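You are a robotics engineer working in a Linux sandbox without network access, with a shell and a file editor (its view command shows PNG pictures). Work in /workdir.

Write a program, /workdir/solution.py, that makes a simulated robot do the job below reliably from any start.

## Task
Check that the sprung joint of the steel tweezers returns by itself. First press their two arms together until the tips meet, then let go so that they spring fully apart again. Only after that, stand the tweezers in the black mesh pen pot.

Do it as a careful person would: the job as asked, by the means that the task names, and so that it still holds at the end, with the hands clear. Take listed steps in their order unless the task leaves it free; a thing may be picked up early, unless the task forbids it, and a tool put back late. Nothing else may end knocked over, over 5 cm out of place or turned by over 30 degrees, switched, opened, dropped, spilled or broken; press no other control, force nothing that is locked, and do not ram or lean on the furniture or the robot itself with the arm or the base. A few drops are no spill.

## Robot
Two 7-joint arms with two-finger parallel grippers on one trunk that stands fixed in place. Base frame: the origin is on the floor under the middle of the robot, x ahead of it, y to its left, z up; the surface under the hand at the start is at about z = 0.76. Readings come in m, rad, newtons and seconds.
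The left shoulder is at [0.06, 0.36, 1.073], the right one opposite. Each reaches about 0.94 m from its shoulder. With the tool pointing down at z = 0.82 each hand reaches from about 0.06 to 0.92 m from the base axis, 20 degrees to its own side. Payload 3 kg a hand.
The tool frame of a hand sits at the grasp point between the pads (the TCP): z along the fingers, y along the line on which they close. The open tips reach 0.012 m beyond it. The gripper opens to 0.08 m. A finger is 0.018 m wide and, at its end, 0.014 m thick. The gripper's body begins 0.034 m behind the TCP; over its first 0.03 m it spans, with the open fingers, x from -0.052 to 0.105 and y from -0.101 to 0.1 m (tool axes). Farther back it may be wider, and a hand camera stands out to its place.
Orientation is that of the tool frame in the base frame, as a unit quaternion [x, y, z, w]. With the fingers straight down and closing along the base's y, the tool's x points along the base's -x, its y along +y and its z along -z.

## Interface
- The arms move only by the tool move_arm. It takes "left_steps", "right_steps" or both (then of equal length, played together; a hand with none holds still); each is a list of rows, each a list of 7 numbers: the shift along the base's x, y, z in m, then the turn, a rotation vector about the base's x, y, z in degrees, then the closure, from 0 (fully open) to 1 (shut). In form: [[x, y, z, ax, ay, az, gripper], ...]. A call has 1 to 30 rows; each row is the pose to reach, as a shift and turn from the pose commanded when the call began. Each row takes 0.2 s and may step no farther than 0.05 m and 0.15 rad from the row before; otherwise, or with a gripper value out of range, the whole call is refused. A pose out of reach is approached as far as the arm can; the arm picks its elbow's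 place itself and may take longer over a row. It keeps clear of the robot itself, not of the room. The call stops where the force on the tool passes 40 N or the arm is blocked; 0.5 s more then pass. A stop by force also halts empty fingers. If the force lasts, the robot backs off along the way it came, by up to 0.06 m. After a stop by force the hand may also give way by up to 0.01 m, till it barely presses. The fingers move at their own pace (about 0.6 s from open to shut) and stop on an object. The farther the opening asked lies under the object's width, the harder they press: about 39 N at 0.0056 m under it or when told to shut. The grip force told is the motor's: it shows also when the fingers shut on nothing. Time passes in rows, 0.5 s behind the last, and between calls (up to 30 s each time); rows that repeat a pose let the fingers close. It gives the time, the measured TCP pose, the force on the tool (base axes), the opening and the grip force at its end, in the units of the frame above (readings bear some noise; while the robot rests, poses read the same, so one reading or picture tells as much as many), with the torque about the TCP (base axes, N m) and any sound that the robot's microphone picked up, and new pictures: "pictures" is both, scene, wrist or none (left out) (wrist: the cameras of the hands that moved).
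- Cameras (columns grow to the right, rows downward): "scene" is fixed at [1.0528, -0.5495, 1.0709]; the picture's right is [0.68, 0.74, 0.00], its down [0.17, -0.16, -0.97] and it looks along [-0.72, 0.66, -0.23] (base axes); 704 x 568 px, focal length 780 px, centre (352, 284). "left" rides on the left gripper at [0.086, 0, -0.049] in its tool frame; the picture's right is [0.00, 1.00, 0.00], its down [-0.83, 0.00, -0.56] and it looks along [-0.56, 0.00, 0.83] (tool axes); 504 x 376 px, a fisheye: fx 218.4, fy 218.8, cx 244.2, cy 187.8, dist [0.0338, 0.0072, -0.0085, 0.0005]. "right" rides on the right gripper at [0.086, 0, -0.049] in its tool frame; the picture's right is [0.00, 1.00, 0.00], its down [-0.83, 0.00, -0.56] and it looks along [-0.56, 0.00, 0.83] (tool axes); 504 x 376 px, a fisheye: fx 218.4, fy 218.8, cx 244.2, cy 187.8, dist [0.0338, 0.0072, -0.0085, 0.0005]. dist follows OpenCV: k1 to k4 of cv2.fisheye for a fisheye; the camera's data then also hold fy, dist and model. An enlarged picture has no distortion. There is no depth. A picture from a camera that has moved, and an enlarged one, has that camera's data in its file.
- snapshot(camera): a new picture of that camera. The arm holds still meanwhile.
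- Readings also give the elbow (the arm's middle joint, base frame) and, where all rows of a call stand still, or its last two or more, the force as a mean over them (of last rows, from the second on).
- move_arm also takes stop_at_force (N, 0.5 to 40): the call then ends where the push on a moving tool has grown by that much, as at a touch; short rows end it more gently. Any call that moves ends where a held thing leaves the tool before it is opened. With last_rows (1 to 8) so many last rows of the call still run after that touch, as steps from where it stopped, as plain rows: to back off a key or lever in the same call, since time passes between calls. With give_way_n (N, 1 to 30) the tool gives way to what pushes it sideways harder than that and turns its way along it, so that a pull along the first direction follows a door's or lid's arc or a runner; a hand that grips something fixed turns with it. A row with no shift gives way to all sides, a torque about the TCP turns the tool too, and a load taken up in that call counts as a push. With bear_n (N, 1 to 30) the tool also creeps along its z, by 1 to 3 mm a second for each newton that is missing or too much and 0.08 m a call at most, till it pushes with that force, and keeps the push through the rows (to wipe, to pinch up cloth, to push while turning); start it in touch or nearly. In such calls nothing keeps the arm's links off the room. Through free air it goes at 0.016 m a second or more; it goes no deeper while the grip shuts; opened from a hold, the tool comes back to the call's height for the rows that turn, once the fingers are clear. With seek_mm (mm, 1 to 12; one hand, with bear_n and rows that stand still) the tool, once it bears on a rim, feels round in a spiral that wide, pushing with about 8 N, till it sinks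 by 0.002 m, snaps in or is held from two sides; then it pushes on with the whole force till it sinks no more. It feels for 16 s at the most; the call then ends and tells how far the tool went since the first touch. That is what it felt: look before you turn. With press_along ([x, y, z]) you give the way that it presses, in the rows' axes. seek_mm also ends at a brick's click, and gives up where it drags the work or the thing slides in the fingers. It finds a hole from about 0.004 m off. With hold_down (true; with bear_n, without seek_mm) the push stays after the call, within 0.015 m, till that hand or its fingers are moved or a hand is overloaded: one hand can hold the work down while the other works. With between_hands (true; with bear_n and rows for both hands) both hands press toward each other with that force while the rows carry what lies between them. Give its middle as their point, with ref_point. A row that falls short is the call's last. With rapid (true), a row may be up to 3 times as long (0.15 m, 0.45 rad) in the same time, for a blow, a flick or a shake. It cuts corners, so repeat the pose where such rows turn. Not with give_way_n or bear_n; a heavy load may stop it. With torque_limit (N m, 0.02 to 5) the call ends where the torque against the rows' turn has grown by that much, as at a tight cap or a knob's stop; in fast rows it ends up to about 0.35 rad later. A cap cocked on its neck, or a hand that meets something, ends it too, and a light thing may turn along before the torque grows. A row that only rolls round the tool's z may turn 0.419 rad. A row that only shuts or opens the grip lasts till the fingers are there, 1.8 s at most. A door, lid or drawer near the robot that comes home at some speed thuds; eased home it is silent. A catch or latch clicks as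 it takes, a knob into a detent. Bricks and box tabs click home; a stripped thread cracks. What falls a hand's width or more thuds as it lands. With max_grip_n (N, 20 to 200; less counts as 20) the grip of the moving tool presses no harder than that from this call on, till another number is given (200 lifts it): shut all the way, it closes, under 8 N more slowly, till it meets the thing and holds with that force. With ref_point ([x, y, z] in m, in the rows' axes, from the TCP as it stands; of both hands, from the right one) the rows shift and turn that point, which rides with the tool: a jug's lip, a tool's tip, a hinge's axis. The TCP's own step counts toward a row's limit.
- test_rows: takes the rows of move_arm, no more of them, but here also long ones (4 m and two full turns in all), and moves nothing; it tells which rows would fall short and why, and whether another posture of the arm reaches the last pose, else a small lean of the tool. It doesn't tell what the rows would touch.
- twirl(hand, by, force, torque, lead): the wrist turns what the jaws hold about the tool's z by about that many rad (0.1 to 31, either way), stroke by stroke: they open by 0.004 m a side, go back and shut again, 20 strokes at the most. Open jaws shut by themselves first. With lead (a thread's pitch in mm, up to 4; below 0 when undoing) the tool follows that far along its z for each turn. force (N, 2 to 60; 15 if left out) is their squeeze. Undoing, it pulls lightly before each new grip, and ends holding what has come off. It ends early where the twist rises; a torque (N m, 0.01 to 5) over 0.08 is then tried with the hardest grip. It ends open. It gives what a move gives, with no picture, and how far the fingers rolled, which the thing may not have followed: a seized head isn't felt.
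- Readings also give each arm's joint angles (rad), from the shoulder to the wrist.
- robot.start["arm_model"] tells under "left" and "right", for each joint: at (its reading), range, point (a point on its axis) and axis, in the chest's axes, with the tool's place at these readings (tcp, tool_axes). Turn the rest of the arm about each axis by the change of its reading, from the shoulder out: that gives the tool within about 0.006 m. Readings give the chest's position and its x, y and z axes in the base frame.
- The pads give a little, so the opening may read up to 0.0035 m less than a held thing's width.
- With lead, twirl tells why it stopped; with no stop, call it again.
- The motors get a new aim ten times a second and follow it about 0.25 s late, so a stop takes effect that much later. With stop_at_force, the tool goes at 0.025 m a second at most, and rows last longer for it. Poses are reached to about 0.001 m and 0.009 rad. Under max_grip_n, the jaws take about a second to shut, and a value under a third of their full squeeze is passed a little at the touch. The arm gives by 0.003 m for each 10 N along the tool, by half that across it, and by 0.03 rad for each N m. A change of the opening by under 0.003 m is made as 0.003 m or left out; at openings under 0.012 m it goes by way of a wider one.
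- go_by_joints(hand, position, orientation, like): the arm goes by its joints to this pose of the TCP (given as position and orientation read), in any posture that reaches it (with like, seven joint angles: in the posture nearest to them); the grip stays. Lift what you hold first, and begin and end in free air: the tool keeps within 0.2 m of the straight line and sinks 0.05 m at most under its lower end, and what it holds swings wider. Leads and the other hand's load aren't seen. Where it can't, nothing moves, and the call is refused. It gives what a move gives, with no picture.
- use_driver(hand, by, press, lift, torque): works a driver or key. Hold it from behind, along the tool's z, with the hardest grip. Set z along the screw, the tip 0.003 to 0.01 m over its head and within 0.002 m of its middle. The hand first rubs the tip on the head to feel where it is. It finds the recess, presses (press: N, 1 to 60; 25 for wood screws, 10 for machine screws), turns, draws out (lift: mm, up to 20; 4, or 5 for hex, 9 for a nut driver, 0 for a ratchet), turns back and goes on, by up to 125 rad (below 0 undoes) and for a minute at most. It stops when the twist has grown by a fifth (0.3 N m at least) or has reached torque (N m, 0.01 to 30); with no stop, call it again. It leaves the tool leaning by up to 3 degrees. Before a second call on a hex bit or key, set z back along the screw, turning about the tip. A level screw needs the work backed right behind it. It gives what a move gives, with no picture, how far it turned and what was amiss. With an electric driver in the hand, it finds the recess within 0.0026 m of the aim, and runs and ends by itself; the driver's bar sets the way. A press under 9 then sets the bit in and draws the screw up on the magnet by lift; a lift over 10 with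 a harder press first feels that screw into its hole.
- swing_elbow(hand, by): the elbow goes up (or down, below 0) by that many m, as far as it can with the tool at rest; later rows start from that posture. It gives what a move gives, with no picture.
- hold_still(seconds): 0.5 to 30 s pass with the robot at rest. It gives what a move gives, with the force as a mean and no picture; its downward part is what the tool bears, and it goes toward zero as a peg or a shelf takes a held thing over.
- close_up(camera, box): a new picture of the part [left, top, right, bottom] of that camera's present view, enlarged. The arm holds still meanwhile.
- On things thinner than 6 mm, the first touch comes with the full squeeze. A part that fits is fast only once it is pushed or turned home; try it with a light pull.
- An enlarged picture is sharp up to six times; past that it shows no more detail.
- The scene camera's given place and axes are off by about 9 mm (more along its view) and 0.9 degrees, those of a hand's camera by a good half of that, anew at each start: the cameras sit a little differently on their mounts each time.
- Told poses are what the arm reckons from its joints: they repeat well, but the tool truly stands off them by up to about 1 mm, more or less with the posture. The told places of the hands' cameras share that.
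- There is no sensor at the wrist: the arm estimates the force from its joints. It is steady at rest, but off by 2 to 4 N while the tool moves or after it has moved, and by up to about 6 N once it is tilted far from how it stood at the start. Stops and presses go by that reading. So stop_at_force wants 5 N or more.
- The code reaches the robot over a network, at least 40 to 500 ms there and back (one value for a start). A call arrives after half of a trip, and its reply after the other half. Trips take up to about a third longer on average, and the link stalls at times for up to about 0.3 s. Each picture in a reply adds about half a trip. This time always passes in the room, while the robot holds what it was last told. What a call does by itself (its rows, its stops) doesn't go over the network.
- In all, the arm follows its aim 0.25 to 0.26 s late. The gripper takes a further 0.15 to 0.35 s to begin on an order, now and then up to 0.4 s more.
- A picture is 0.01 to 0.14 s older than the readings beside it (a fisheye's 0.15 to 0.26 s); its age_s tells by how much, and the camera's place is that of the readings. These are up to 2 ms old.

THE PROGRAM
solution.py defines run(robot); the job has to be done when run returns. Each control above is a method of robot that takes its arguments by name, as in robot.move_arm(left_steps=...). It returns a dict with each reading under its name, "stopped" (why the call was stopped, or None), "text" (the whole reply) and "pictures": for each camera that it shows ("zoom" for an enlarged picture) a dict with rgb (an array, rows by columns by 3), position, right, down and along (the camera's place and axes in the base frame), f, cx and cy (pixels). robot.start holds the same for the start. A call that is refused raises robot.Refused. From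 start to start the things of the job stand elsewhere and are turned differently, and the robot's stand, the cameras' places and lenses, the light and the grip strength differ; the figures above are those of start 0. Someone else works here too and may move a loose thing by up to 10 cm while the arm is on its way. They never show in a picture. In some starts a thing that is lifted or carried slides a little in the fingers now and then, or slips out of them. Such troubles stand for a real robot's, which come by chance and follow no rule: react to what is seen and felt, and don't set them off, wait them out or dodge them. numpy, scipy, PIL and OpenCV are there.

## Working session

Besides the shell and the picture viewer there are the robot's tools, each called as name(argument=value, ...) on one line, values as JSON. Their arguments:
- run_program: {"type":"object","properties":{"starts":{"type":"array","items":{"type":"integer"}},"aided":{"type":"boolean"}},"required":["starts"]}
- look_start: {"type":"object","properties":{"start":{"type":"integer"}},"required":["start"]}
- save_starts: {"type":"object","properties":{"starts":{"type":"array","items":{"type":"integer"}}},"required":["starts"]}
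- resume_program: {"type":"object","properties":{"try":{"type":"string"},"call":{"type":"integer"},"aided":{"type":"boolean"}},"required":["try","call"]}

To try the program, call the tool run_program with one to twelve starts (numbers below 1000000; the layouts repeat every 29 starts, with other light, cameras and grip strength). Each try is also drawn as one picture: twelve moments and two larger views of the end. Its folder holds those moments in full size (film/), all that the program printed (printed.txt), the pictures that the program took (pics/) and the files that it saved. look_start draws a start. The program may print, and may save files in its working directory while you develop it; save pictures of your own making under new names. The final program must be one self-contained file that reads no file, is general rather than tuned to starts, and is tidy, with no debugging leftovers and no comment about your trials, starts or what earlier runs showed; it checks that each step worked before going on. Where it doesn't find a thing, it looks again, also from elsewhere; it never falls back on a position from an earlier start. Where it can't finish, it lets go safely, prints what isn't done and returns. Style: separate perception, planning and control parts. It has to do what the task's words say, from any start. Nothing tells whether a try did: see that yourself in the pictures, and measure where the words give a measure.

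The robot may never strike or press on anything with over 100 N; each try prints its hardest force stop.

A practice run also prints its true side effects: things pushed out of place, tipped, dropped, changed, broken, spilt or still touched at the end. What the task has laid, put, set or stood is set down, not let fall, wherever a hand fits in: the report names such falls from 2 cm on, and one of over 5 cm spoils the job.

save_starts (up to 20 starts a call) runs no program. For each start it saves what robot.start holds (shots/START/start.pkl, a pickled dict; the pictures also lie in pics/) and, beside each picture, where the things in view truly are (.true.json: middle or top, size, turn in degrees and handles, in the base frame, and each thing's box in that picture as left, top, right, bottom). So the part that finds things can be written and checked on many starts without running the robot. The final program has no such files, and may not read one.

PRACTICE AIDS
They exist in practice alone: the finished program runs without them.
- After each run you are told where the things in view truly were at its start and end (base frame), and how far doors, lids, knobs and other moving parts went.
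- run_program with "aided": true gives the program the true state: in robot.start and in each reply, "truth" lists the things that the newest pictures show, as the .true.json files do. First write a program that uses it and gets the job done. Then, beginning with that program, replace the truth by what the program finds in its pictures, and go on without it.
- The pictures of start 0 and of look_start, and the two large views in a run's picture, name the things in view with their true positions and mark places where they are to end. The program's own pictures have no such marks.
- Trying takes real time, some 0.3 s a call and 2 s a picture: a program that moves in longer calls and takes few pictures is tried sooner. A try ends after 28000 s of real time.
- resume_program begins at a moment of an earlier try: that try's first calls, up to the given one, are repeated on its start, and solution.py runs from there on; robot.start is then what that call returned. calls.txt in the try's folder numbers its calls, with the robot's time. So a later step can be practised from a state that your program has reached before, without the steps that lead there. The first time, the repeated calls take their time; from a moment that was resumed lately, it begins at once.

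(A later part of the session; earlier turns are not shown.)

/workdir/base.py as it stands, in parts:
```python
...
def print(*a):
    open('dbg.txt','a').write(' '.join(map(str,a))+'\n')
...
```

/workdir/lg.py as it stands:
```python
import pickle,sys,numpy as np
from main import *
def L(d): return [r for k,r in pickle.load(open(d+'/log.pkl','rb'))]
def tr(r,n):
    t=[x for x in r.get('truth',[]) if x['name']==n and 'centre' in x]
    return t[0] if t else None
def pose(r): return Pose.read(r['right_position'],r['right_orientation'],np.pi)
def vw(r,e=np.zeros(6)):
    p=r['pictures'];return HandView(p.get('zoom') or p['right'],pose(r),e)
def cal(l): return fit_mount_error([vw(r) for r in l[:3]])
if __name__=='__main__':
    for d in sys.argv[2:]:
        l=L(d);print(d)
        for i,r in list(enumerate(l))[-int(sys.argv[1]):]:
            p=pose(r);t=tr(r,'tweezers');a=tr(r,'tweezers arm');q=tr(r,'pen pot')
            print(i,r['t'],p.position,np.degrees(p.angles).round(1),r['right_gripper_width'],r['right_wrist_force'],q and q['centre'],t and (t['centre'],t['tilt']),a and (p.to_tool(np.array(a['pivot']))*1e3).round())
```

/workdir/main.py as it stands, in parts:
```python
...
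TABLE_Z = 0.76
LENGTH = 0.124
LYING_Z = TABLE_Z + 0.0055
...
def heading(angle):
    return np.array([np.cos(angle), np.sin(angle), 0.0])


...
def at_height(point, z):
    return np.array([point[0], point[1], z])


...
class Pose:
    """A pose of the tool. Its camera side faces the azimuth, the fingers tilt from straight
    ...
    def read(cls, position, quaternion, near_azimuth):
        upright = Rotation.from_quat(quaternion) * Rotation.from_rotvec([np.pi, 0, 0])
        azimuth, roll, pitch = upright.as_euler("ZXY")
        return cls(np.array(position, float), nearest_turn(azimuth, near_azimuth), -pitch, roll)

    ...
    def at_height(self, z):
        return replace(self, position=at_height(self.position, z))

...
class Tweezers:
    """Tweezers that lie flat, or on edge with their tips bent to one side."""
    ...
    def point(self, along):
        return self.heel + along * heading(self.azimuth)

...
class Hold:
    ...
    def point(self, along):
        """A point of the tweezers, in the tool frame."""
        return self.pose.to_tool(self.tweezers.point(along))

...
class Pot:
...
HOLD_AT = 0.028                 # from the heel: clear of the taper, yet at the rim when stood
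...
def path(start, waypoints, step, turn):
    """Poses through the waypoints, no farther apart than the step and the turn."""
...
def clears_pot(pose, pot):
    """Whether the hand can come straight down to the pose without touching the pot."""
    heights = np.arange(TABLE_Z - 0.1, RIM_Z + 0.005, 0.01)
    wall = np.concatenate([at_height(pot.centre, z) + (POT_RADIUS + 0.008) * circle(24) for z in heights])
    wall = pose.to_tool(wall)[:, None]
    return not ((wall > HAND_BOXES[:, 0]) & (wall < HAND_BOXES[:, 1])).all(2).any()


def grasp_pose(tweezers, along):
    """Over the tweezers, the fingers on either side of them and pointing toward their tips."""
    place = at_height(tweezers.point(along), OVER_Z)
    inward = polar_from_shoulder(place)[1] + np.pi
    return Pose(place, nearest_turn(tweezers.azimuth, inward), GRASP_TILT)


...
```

View /workdir/v/a.png

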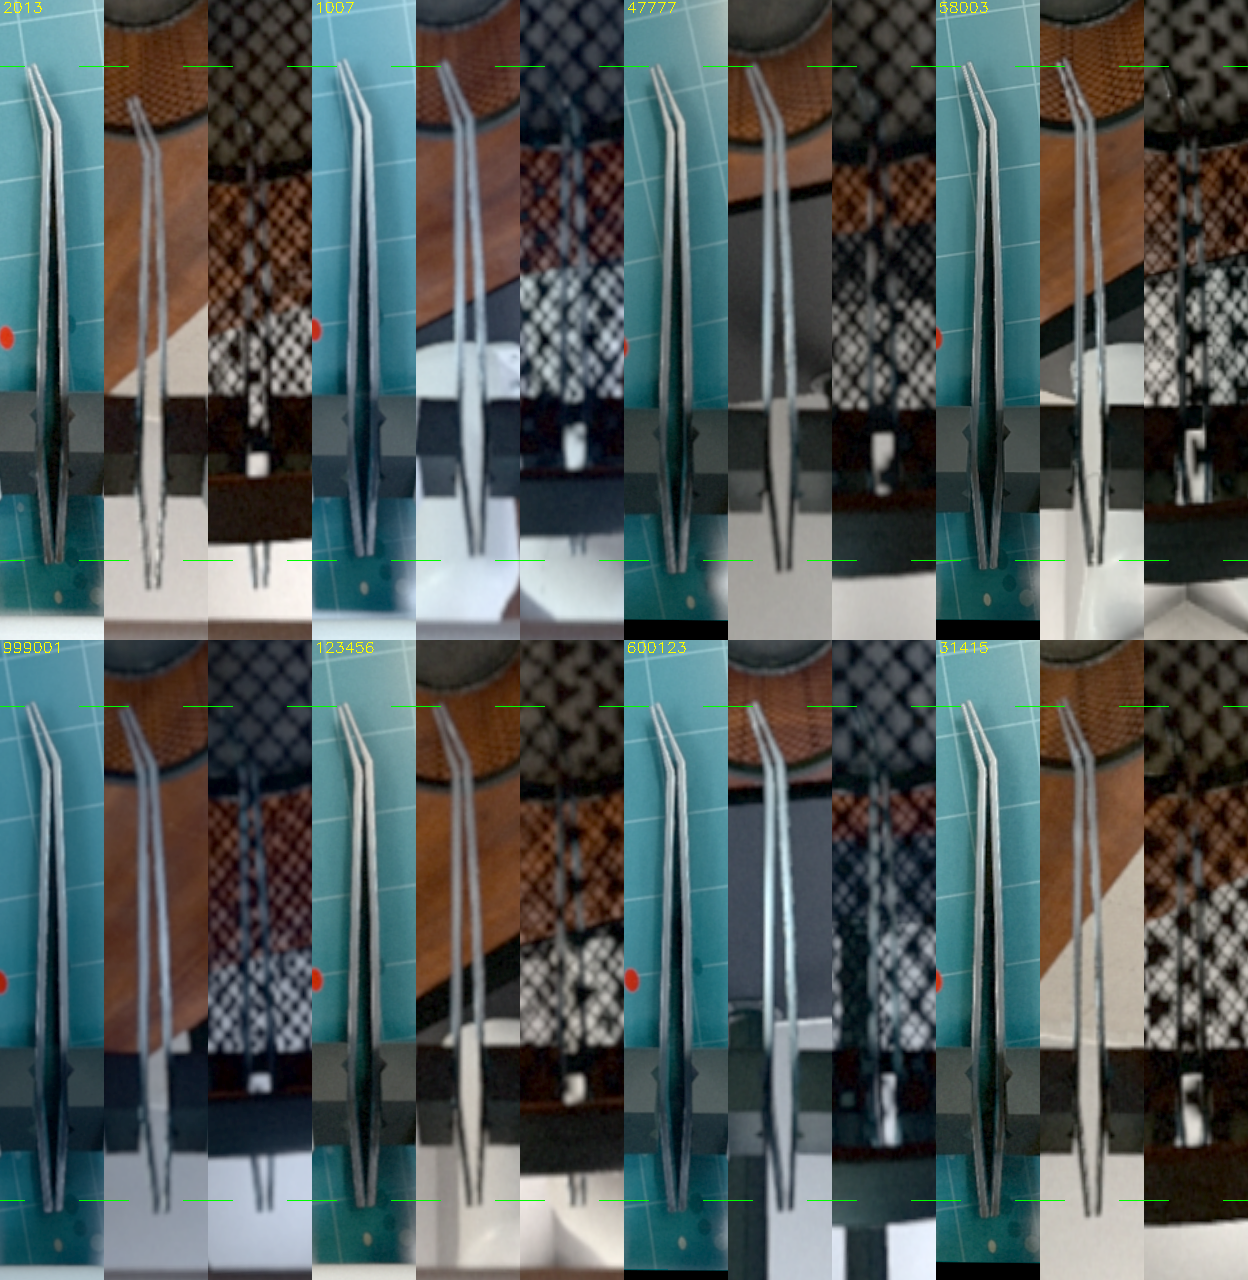

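```bash
cd /workdir; cat kin.py; cat dropsum.py; python3 dropsum.py | cut -c1-160 | head -40; sed -n 1,30p reach.py
```

```text
import pickle, numpy as np
from scipy.spatial.transform import Rotation as Rot
from scipy.optimize import least_squares
d=pickle.load(open('shots/0/start.pkl','rb'))
def fk(m,q):
    R=np.eye(3);t=np.zeros(3)
    for a,p,q0,qi in zip(m['axis'],m['point'],m['at'],q):
        Ri=Rot.from_rotvec(np.array(a)*(qi-q0)).as_matrix();p=np.array(p)
        t=R@(p-Ri@p)+t;R=R@Ri
    return R@np.array(m['tcp'])+t+[0,0,1.0732], R@np.array(m['tool_axes']).T
def ik(m,p,R,q0=None):
    rg=np.array(m['range']);q0=np.array(m['at']) if q0 is None else q0
    def f(q):
        P,Q=fk(m,q)
        return np.r_[(P-p)*100,Rot.from_matrix(Q@R.T).as_rotvec()*30,(q-q0)*0.05]
    r=least_squares(f,q0,bounds=(rg[:,0]+.03,rg[:,1]-.03))
    return r.x,np.linalg.norm(r.fun[:6])
def tool(az,tilt):
    # az: heading of the camera side; tilt>0 fingers point toward camera side
    h=np.array([np.cos(az),np.sin(az),0]);u=np.array([0,0,1.])
    z=h*np.sin(tilt)-u*np.cos(tilt);x=h*np.cos(tilt)+u*np.sin(tilt)
    return np.c_[x,np.cross(z,x),z]
if __name__=='__main__':
    np.set_printoptions(precision=2,suppress=True,linewidth=150)
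    m=d['arm_model']['right']
    for p in [(0.58,-0.25,0.78),(0.63,-0.10,0.78),(0.58,-0.05,0.78),(0.58,0.05,0.78)]:
        for tilt in (0,40):
            q,e=ik(m,np.array(p),tool(np.pi/2,np.radians(tilt)));print(p,tilt,q,round(e,3))
    for p in [(0.226,0.138),(0.358,0.336),(0.572,0.258),(0.298,-0.077),(0.5,0.059),(0.42,0.41),(0.62,0.33)]:
        az=np.arctan2(-0.36-p[1],0.06-p[0])
        q,e=ik(m,np.r_[p,0.875],tool(az,np.radians(-30)));print(p,q,round(e,3))
        q,e=ik(m,np.r_[p,1.0],tool(az,np.radians(-30)));print(p,q,round(e,3))
import re
for s in range(14,20):
    print('==',s)
    for l in open(f'runs/007_start{s}/dbg.txt'):
        if l.startswith('held'): print(l.split()[0],re.search(r'(\S+) (\S+) (\S+) \[[^]]*\] intool',l).groups(),l[l.index('intool'):].strip())
        if l.startswith('  test') or l.startswith('  off') or (l.startswith('  stop') and 'as much' not in l): print(l[:260].strip())
== 14
held0 ('27.0', '33', '4.1') intool [-30.   2.  -7.] [19. -2. 27.] w 0.0072
held1 ('11.0', '13', '4.1') intool [-27.   1.  -7.] [19. -2. 31.] w 0.0074
off 0.005690632543593336 out of reach, approached as far as the arm can: row 12 (row 12: the arm is stretched; short by 0.006 m and 0.105 rad)
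test [0.6  0.07 0.88] 436 right hand would fall short: row 1, 2, 3, 4, 5, 6, 7, 8, 9 (row 1: the arm is stretched; short by 0. ... right hand would fall short: 
held2 ('31.0', '90', '-0.0') intool [-30.  -0.  -6.] [23.  1. 23.] w 0.0072
held3 ('-44.0', '91', '-0.0') intool [-29.   0.  -6.] [22.  0. 29.] w 0.0072
held4 ('133.0', '90', '0.3') intool [-29.   0.  -7.] [18.  0. 30.] w 0.0072
== 15
held0 ('138.0', '73', '4.1') intool [-30.   1.  -7.] [19. -2. 28.] w 0.0076
held1 ('111.0', '89', '0.4') intool [-29.  -1.  -6.] [23. -0. 24.] w 0.0076
held2 ('-58.0', '90', '0.3') intool [-29.   0.  -7.] [22. -0. 23.] w 0.0076
stop 81.2 stopped in row 7 (right hand): the force on the tool passed its limit at 40 N (the reading [0.4487, -0.1627, 0.7748]
held3 ('-87.0', '90', '0.7') intool [-30.   1.  -6.] [22.  0. 22.] w 0.0076
held4 ('105.0', '90', '0.6') intool [-30.  -0.  -6.] [23. -0. 23.] w 0.0076
== 16
held0 ('58.0', '41', '4.1') intool [-30.   2.  -6.] [19. -3. 28.] w 0.0078
held1 ('177.0', '153', '4.1') intool [-30.  -1.  -7.] [18.  3. 29.] w 0.0077
held2 ('-105.0', '168', '4.1') intool [-29.  -2.  -6.] [20.  4. 28.] w 0.0078
held3 ('-17.0', '123', '4.1') intool [-29.  -1.  -7.] [19.  2. 29.] w 0.0077
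held4 ('2.0', '175', '4.1') intool [-31.  -1.  -7.] [19.  2. 28.] w 0.0077
== 17
held0 ('31.0', '67', '4.1') intool [-30.   1.  -7.] [19. -3. 28.] w 0.0073
held1 ('-13.0', '89', '-0.0') intool [-30.  -0.  -5.] [23.  0. 23.] w 0.0073
held2 ('-54.0', '90', '-0.0') intool [-30.   0.  -6.] [23.  0. 23.] w 0.0073
held3 ('42.0', '90', '-0.0') intool [-30.   1.  -6.] [23. -0. 23.] w 0.0073
test [0.61 0.25 0.88] 223 right hand would fall short: row 1, 2, 3, 4, 5, 6, 7, 8, 9, 10 (row 1: the arm is stretched; short b ... right hand would fall short: 
test [0.61 0.25 0.88] 583 right hand would fall short: row 1, 2, 3, 4, 5, 6, 8, 9, 10 (row 1: the arm is stretched; short by 0 ... right hand would fall short: 
== 18
held0 ('119.0', '45', '4.1') intool [-31.   1.  -6.] [19. -3. 28.] w 0.0073
held1 ('22.0', '37', '4.1') intool [-30.   1.  -6.] [20. -1. 29.] w 0.0077
held2 ('-144.0', '177', '4.1') intool [-29.  -1.  -7.] [19.  4. 29.] w 0.0073
== 19
held0 ('142.0', '37', '4.1') intool [-31.   1.  -8.] [18. -2. 27.] w 0.0076
stop 32.2 stopped in row 8 (right hand): the force on the tool passed its limit at 40 N (the reading [0.4755, -0.2036, 0.7751]
held1 ('44.0', '90', '-0.0') intool [-28.   0.  -8.] [23.  0. 23.] w 0.0076
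held2 ('114.0', '90', '-0.0') intool [-30.  -1.  -5.] [21. -0. 27.] w 0.0076
held3 ('-104.0', '90', '0.0') intool [-30.   0.  -9.] [18.  0. 27.] w 0.0076
held4 ('-155.0', '90', '0.2') intool [-28.   1.  -7.] [20.  1. 29.] w 0.0076
from kin import *
m=d['arm_model']['right'];rg=np.array(m['range'])
def ik2(p,R,q0):
    mid=rg.mean(1);half=(rg[:,1]-rg[:,0])/2
    def f(q):
        P,Q=fk(m,q)
        return np.r_[(P-p)*300,Rot.from_matrix(Q@R.T).as_rotvec()*100,((q-mid)/half)**3*0.3,0.2*q[2]]
    r=least_squares(f,np.clip(q0,rg[:,0]+.02,rg[:,1]-.02),bounds=(rg[:,0]+.01,rg[:,1]-.01),max_nfev=40)
    e=np.linalg.norm(r.fun[:6])
    return r.x,(np.minimum(r.x-rg[:,0],rg[:,1]-r.x).min() if e<0.2 else -1)
print('rel az (0 = hand toward shoulder)',list(range(-150,181,30)))
for r in (0.28,0.37,0.45,0.55,0.65,0.75,0.85,0.92):
    b=0.9;p=np.array([0.06+r*np.cos(b),-0.36+r*np.sin(b),0.865]);out=[]
    for rel in range(-150,181,30):
        q0=np.array([b,0.3,0,2.2,0,0.7,-np.radians(rel)])
        out.append(ik2(p,tool(b+np.pi+np.radians(rel),np.radians(-43)),q0)[1])
    print('place',r,' '.join('%5.2f'%o for o in out))
for r in (0.3,0.45,0.6,0.75,0.85):
    b=0.6;p=np.array([0.06+r*np.cos(b),-0.36+r*np.sin(b),0.78]);out=[]
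    for rel in range(-150,181,30):
        out.append(max(ik2(p,tool(b+np.pi+np.radians(rel),np.radians(35)),np.array([b,0.3,0,2.2,0,0.7,-np.radians(k)]))[1] for k in (rel,rel+360 if rel<0 else rel-360)))
    print('grasp',r,' '.join('%5.2f'%o for o in out))
```

```bash
cd /workdir; python3 reach.py | tail -6; python3 - <<'E'
import re,numpy as np
for s in range(14,20):
    prev=None
    for l in open(f'runs/007_start{s}/dbg.txt'):
        if s==15 : print(l[:200].strip())
E
grep -n "def run" -A45 drop.py | head -70
```

```text
place 0.92 -1.00 -1.00 -1.00 -1.00 -1.00 -1.00 -1.00 -1.00 -1.00 -1.00 -1.00 -1.00
grasp 0.3  0.16  0.20  0.25  0.34  0.41  0.44  0.41  0.34  0.25  0.19  0.01 -1.00
grasp 0.45  0.58  0.53  0.65  0.79  0.92  0.96  0.92  0.79  0.66  0.57  0.18 -1.00
grasp 0.6  0.80  0.92  1.03  0.93  0.83  0.79  0.83  0.93  1.02  0.99  0.38  0.12
grasp 0.75  0.48  0.60  0.60 -1.00 -1.00 -1.00 -1.00 -1.00  0.60  0.76  0.75  0.49
grasp 0.85  0.09 -1.00 -1.00 -1.00 -1.00 -1.00 -1.00 -1.00 -1.00 -1.00  0.49  0.49
start 0.0 True tw [0.584, -0.056, 0.767] 0.0 0 -0.0 [0.0, 0.0, 1.0] intool [-18. 119. 283.] [-21. 179. 283.] w 0.0802
s0 5.5 True tw [0.584, -0.056, 0.767] 0.0 0 -0.0 [0.0, 0.0, 1.0] intool [-120.  -30.  164.] [-122.   30.  163.] w 0.0802
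sz0 5.5 True tw [0.584, -0.056, 0.767] 0.0 0 -0.0 [0.0, 0.0, 1.0] intool [-120.  -30.  164.] [-122.   30.  163.] w 0.0802
tz0 9.4 True tw [0.584, -0.056, 0.767] 0.0 0 -0.0 [0.0, 0.0, 1.0] intool [-82.  -0.  90.] [-33.  -4. 124.] w 0.0802
oz0 10.8 True tw [0.584, -0.056, 0.767] 0.0 0 -0.0 [0.0, 0.0, 1.0] intool [-42.   0.  11.] [ 7. -4. 45.] w 0.0327
stop 12.9 stopped in row 6 (right hand): the force on the tool changed by as much as was asked; the  [0.5845, -0.088, 0.7788]
grip0 15.4 True tw [0.586, -0.056, 0.767] 0.0 1 4.1 [-0.02, 0.01, 1.0] intool [-30.   2.  -6.] [19. -2. 29.] w 0.0076
held0 24.9 True tw [0.372, -0.164, 0.945] 138.0 73 4.1 [-0.65, -0.7, 0.29] intool [-30.   1.  -7.] [19. -2. 28.] w 0.0076
s1 31.1 True tw [0.402, -0.11, 0.77] -102.0 90 -0.0 [-0.98, 0.21, 0.0] intool [-138.  135.  157.] [-124.   76.  158.] w 0.0794
sz1 31.1 True tw [0.402, -0.11, 0.77] -102.0 90 -0.0 [-0.98, 0.21, 0.0] intool [-138.  135.  157.] [-124.   76.  158.] w 0.0794
tz1 34.4 True tw [0.402, -0.11, 0.77] -102.0 90 -0.0 [-0.98, 0.21, 0.0] intool [-82.  -1.  89.] [-28.  -1. 118.] w 0.0794
oz1 36.4 True tw [0.402, -0.11, 0.77] -102.0 90 -0.0 [-0.98, 0.21, 0.0] intool [-45.   1.  14.] [ 9.  0. 43.] w 0.0319
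stop 38.7 stopped in row 7 (right hand): the force on the tool changed by as much as was asked; the  [0.4088, -0.0782, 0.7756]
grip1 41.5 True tw [0.403, -0.11, 0.77] -106.0 89 0.1 [-0.98, 0.2, 0.01] intool [-30.  -1.  -5.] [23. -0. 24.] w 0.0076
held1 44.6 True tw [0.371, -0.075, 0.968] 111.0 89 0.4 [-0.99, 0.12, 0.01] intool [-29.  -1.  -6.] [23. -0. 24.] w 0.0076
s2 50.4 True tw [0.37, -0.073, 0.77] -97.0 90 -0.0 [-0.99, 0.12, 0.0] intool [-104.   69.  180.] [-94.   9. 179.] w 0.0794
sz2 50.4 True tw [0.37, -0.073, 0.77] -97.0 90 -0.0 [-0.99, 0.12, 0.0] intool [-104.   69.  180.] [-94.   9. 179.] w 0.0794
tz2 54.0 True tw [0.37, -0.073, 0.77] -97.0 90 -0.0 [-0.99, 0.12, 0.0] intool [-82.  -1.  89.] [-29.  -1. 118.] w 0.0794
oz2 55.9 True tw [0.37, -0.073, 0.77] -97.0 90 -0.0 [-0.99, 0.12, 0.0] intool [-44.   0.  14.] [10.  0. 43.] w 0.0327
stop 58.1 stopped in row 7 (right hand): the force on the tool changed by as much as was asked; the  [0.3739, -0.0408, 0.7756]
grip2 60.6 True tw [0.37, -0.073, 0.77] -96.0 90 0.1 [-0.99, 0.12, 0.0] intool [-30.  -1.  -7.] [22.  0. 23.] w 0.0076
held2 68.4 True tw [0.403, -0.092, 0.949] -58.0 90 0.3 [0.84, 0.54, 0.0] intool [-29.   0.  -7.] [22. -0. 23.] w 0.0076
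s3 74.7 True tw [0.432, -0.136, 0.77] 122.0 90 -0.0 [0.84, 0.54, 0.0] intool [-111.  -99.  176.] [-81. -48. 188.] w 0.0802
sz3 74.7 True tw [0.432, -0.136, 0.77] 122.0 90 -0.0 [0.84, 0.54, 0.0] intool [-111.  -99.  176.] [-81. -48. 188.] w 0.0802
tz3 77.6 True tw [0.432, -0.136, 0.77] 122.0 90 -0.0 [0.84, 0.54, 0.0] intool [-83.  -0.  89.] [-30.  -0. 117.] w 0.0802
oz3 79.1 True tw [0.432, -0.136, 0.77] 122.0 90 -0.0 [0.84, 0.54, 0.0] intool [-43.  -0.  14.] [10. -0. 43.] w 0.0315
stop 81.2 stopped in row 7 (right hand): the force on the tool passed its limit at 40 N (the reading [0.4487, -0.1627, 0.7748]
grip3 83.7 True tw [0.432, -0.136, 0.77] 124.0 90 0.1 [0.85, 0.53, 0.0] intool [-30.   1.  -5.] [22. -0. 23.] w 0.0076
held3 88.0 True tw [0.537, -0.008, 0.955] -87.0 90 0.7 [1.0, 0.06, -0.01] intool [-30.   1.  -6.] [22.  0. 22.] w 0.0076
s4 94.5 True tw [0.538, -0.029, 0.773] 93.0 90 -0.0 [1.0, 0.06, 0.0] intool [-58. -12. 207.] [-51.  48. 203.] w 0.0794
sz4 94.5 True tw [0.538, -0.029, 0.773] 93.0 90 -0.0 [1.0, 0.06, 0.0] intool [-58. -12. 207.] [-51.  48. 203.] w 0.0794
tz4 98.3 True tw [0.538, -0.029, 0.773] 93.0 90 -0.0 [1.0, 0.06, 0.0] intool [-83.  -0.  89.] [-30.  -1. 118.] w 0.0794
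oz4 100.2 True tw [0.538, -0.029, 0.773] 93.0 90 -0.0 [1.0, 0.06, 0.0] intool [-43.  -0.  11.] [10.  0. 40.] w 0.0323
stop 102.3 stopped in row 6 (right hand): the force on the tool changed by as much as was asked; the  [0.5398, -0.0604, 0.7778]
grip4 105.0 True tw [0.538, -0.029, 0.773] 98.0 91 0.2 [1.0, 0.06, -0.01] intool [-31.   1.  -6.] [22. -0. 23.] w 0.0076
held4 114.1 True tw [0.51, -0.213, 0.951] 105.0 90 0.6 [-0.97, -0.26, -0.01] intool [-30.  -0.  -6.] [23. -0. 23.] w 0.0076
s5 121.0 True tw [0.422, -0.248, 0.764] 120.0 0 -0.0 [0.0, 0.0, 1.0] intool [-83. -56. 194.] [-39. -83. 225.] w 0.0794
sz5 121.0 True tw [0.422, -0.248, 0.764] 120.0 0 -0.0 [0.0, 0.0, 1.0] intool [-83. -56. 194.] [-39. -83. 225.] w 0.0794
1:def run(robot):
2-    a=A(robot);H='right';T={};rng=np.random.default_rng(int(robot.start['left_position'][0]*1e4))
3-    def upd(r,name):
4-        seen=bool(truth(r,'tweezers'))
5-        for k in ('tweezers','tweezers arm','pen pot'):
6-            t=truth(r,k)
7-            if t:T[k]=t[0]
8-        p,R=a.pose(H);t=T['tweezers'];m=T['tweezers arm']
9-        print(name,a.last['t'],seen,'tw',t['centre'],t['yaw'],t['tilt'],m['now'],m['axis'],'intool',np.round((np.array(m['pivot'])-p)@R*1000),np.round((np.array(t['centre'])-p)@R*1000),'w',a.last[H+'_gripper_width'])
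10-    def look(name,box=None):
11-        r=a.snap(H,name,box);upd(r,name);return r
12-    def tw():
13-        pv=np.array(T['tweezers arm']['pivot']);c=np.array(T['tweezers']['centre']);ax=np.array(T['tweezers arm']['axis'])
14-        d=Rot.from_rotvec(ax*rad(-4.0)).apply(c-pv);az=np.arctan2(d[1],d[0])
15-        return pv-0.002*hd(az),az
16-    def ok(p,az,tilt):
17-        p0,R0=a.pose(H);a0,t0=a.at[H];n=10
18-        rows=[[*map(float,(p-p0)*i/n),*map(float,Rot.from_matrix(tool(a0+(az-a0)*i/n,t0+(tilt-t0)*i/n)@R0.T).as_rotvec(degrees=True)),0] for i in range(1,n+1)]
19-        r=robot.test_rows(right_steps=rows)['text']
20-        if 'every row' not in r:print('  test',np.round(p,2),round(np.degrees(az)),r[:100],'...',r[-250:])
21-        return 'every row' in r
22-    upd(robot.start,'start')
23-    a.go('left',[0.40,0.62,1.12])
24-    spot=np.array(T['tweezers']['centre'])
25-    for it in range(6):
26-        c=np.r_[spot[:2]+rng.uniform(-.05,.05,2),0.97]
27-        a.go(H,c-0.042*hd(np.pi),np.pi,rad(35),g=0);look('s%d'%it);look('sz%d'%it,[114,58,374,318])
28-        if it==5:break
29-        P,az=tw();c=P+0.06*hd(az);b=np.arctan2(c[1]+.36,c[0]-.06)
30-        az0=(az-b-np.pi+rad(140))%(2*np.pi)+b+np.pi-rad(140)
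31-        for az in (az0,az0-2*np.pi if az0>b+np.pi else az0+2*np.pi):
32-            if ok(c-0.042*hd(az)+[0,0,0.12],az,rad(35)):break
33-        else: return
34-        a.go(H,c-0.042*hd(az)+[0,0,0.12],az,rad(35));look('tz%d'%it,[144,88,344,288])
35-        p=P+0.03*hd(az);p[2]=0.80
36-        if np.linalg.norm(p[:2]-T['pen pot']['centre'][:2])<0.16: print('near pot');return
37-        a.go(H,p,g=0.6);look('oz%d'%it,[144,40,344,340])
38-        a.go(H,p-[0,0,0.035],stop_at_force=6,step=0.005)
39-        q=a.pose(H)[0];a.go(H,q+[0,0,0.001])
40-        a.grip(H,1,max_grip_n=200);look('grip%d'%it,[174,40,314,360])
41-        a.go(H,np.r_[q[:2],0.98])
42-        while True:
43-            spot=np.array([rng.uniform(.36,.6),rng.uniform(-.25,.25),rng.uniform(.9,.98)])
44-            if np.linalg.norm(spot[:2]-T['pen pot']['centre'][:2])>0.2:break
45-        az=rad(rng.uniform(90,300));a.go(H,np.r_[spot[:2],0.98],az,rad(rng.uniform(-40,35)));look('held%d'%it,[174,40,314,360])
46-        a.grip(H,0.5,n=8)
```

```bash
cd /workdir; cat > t17.py <<'E'
from main import *
rng=np.random.default_rng(0);pot=Pot(np.array([0,0,TABLE_Z]),1)
def ok(tw,along,tilt,facing):
    return clears_pot(Pose(at_height(tw.point(along),TABLE_Z+0.015),tw.azimuth+np.radians(facing),np.radians(tilt)),pot)
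def ok_old(tw): return clears_pot(grasp_pose(tw,HOLD_AT),pot)
sets={'direct':[(0.028,35,0)],
 'straight':[(a,t,f) for a in (0.03,0.06,0.09) for t in (0,20,40) for f in (0,180)],
 'obl30':[(a,t,f+o) for a in (0.03,0.06,0.09) for t in (0,20,40) for f in (0,180) for o in (0,30,-30)],
 'obl30b':[(a,t,f+o) for a,f in ((0.05,0),(0.07,180),(0.025,0),(0.095,180)) for t in (10,40) for o in (0,30,-30)],
 'obl45':[(a,t,f+o) for a,f in ((0.05,0),(0.07,180),(0.025,0),(0.095,180)) for t in (10,40) for o in (0,45,-45)]}
for r in (0.05,0.06,0.075,0.09,0.11,0.13,0.15,0.18):
    T=[]
    while len(T)<60:
        az=rng.uniform(0,2*np.pi);tw=Tweezers(np.array([r,0,LYING_Z])-0.062*heading(az),az,1)
        if min(np.hypot(*tw.point(s)[:2]) for s in np.linspace(0,LENGTH,20))>0.044:T.append(tw)
    print(r,{k:round(np.mean([any(ok(tw,*g) for g in S) for tw in T]),2) for k,S in sets.items()})
E
python3 t17.py | sed 's/np.float64//g'
```

```text
0.05 {'direct': (0.0), 'straight': (0.0), 'obl30': (0.0), 'obl30b': (0.0), 'obl45': (0.0)}
0.06 {'direct': (0.0), 'straight': (0.0), 'obl30': (0.0), 'obl30b': (0.0), 'obl45': (0.0)}
0.075 {'direct': (0.0), 'straight': (0.1), 'obl30': (0.45), 'obl30b': (0.18), 'obl45': (0.0)}
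0.09 {'direct': (0.3), 'straight': (0.83), 'obl30': (0.85), 'obl30b': (0.87), 'obl45': (0.87)}
0.11 {'direct': (0.42), 'straight': (0.78), 'obl30': (1.0), 'obl30b': (1.0), 'obl45': (1.0)}
0.13 {'direct': (0.48), 'straight': (0.87), 'obl30': (1.0), 'obl30b': (1.0), 'obl45': (1.0)}
0.15 {'direct': (0.5), 'straight': (1.0), 'obl30': (1.0), 'obl30b': (1.0), 'obl45': (1.0)}
0.18 {'direct': (0.63), 'straight': (1.0), 'obl30': (1.0), 'obl30b': (1.0), 'obl45': (1.0)}
```

```bash
cd /workdir; python3 - <<'E'
from lg import *
import glob
for d in sorted(glob.glob('runs/011_*')):
    l=L(d);print(d[14:].ljust(7),[l[i]['right_gripper_width'] for i in (10,11,15,16)],'down z',l[-3]['right_position'][2],'touch',l[10]['right_position'][2],l[14]['right_position'][2])
E
python3 - <<'E'
s=open('/workdir/t17.py').read()
a=s.index("sets=");b=s.index("for r in")
s=s[:a]+"""sets={'a':[(a,t,f+o) for a,f in ((0.055,0),(0.07,180),(0.028,0)) for t in (0,20,40) for o in (0,30,-30)],
'b':[(a,t,f+o) for a,f in ((0.055,0),(0.08,180),(0.028,0)) for t in (0,20,40) for o in (0,30,-30)],
'c':[(a,t,f+o) for a in (0.055,0.028,0.08) for f in (0,180) for t in (20,0,40) for o in (0,30,-30)],
'd':[(a,t,f+o) for a in (0.055,0.028,0.08) for f in (0,180) for t in (20,0,40) for o in (0,35,-35)]}
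"""+s[b:].replace("0.05,0.06,0.075,0.09,0.11,0.13,0.15,0.18","0.07,0.08,0.09,0.1,0.12")
import os;os.chdir('/workdir');import sys;sys.path.insert(0,'.')
exec(s)
E
```

```text
1007    [0.0322, 0.0063, 0.0074, 0.0074] down z 0.8602 touch 0.7792 0.7792
123456  [0.0323, 0.0063, 0.0073, 0.0076] down z 0.8603 touch 0.7794 0.7792
2013    [0.0321, 0.0063, 0.0073, 0.0072] down z 0.8542 touch 0.7791 0.7792
31415   [0.0316, 0.0062, 0.0074, 0.0074] down z 0.8597 touch 0.779 0.7791
35021   [0.032, 0.0065, 0.0076, 0.0076] down z 0.859 touch 0.7797 0.7795
47777   [0.0316, 0.0065, 0.0075, 0.0075] down z 0.8605 touch 0.7792 0.7794
58003   [0.0318, 0.0065, 0.0077, 0.0077] down z 0.8604 touch 0.779 0.7791
600123  [0.0322, 0.0065, 0.0077, 0.0077] down z 0.8603 touch 0.7794 0.7793
712345  [0.0323, 0.0063, 0.0073, 0.0073] down z 0.8589 touch 0.7792 0.7794
84521   [0.032, 0.0061, 0.0072, 0.0072] down z 0.8594 touch 0.7794 0.7794
9150    [0.0317, 0.0064, 0.0076, 0.0076] down z 0.8599 touch 0.7791 0.7791
999001  [0.0317, 0.0063, 0.0073, 0.0073] down z 0.862 touch 0.7791 0.7791
0.07 {'a': np.float64(0.02), 'b': np.float64(0.02), 'c': np.float64(0.28), 'd': np.float64(0.3)}
0.08 {'a': np.float64(0.18), 'b': np.float64(0.18), 'c': np.float64(0.53), 'd': np.float64(0.58)}
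0.09 {'a': np.float64(0.42), 'b': np.float64(0.73), 'c': np.float64(0.77), 'd': np.float64(0.8)}
0.1 {'a': np.float64(0.9), 'b': np.float64(0.98), 'c': np.float64(1.0), 'd': np.float64(0.98)}
0.12 {'a': np.float64(1.0), 'b': np.float64(1.0), 'c': np.float64(1.0), 'd': np.float64(1.0)}
```

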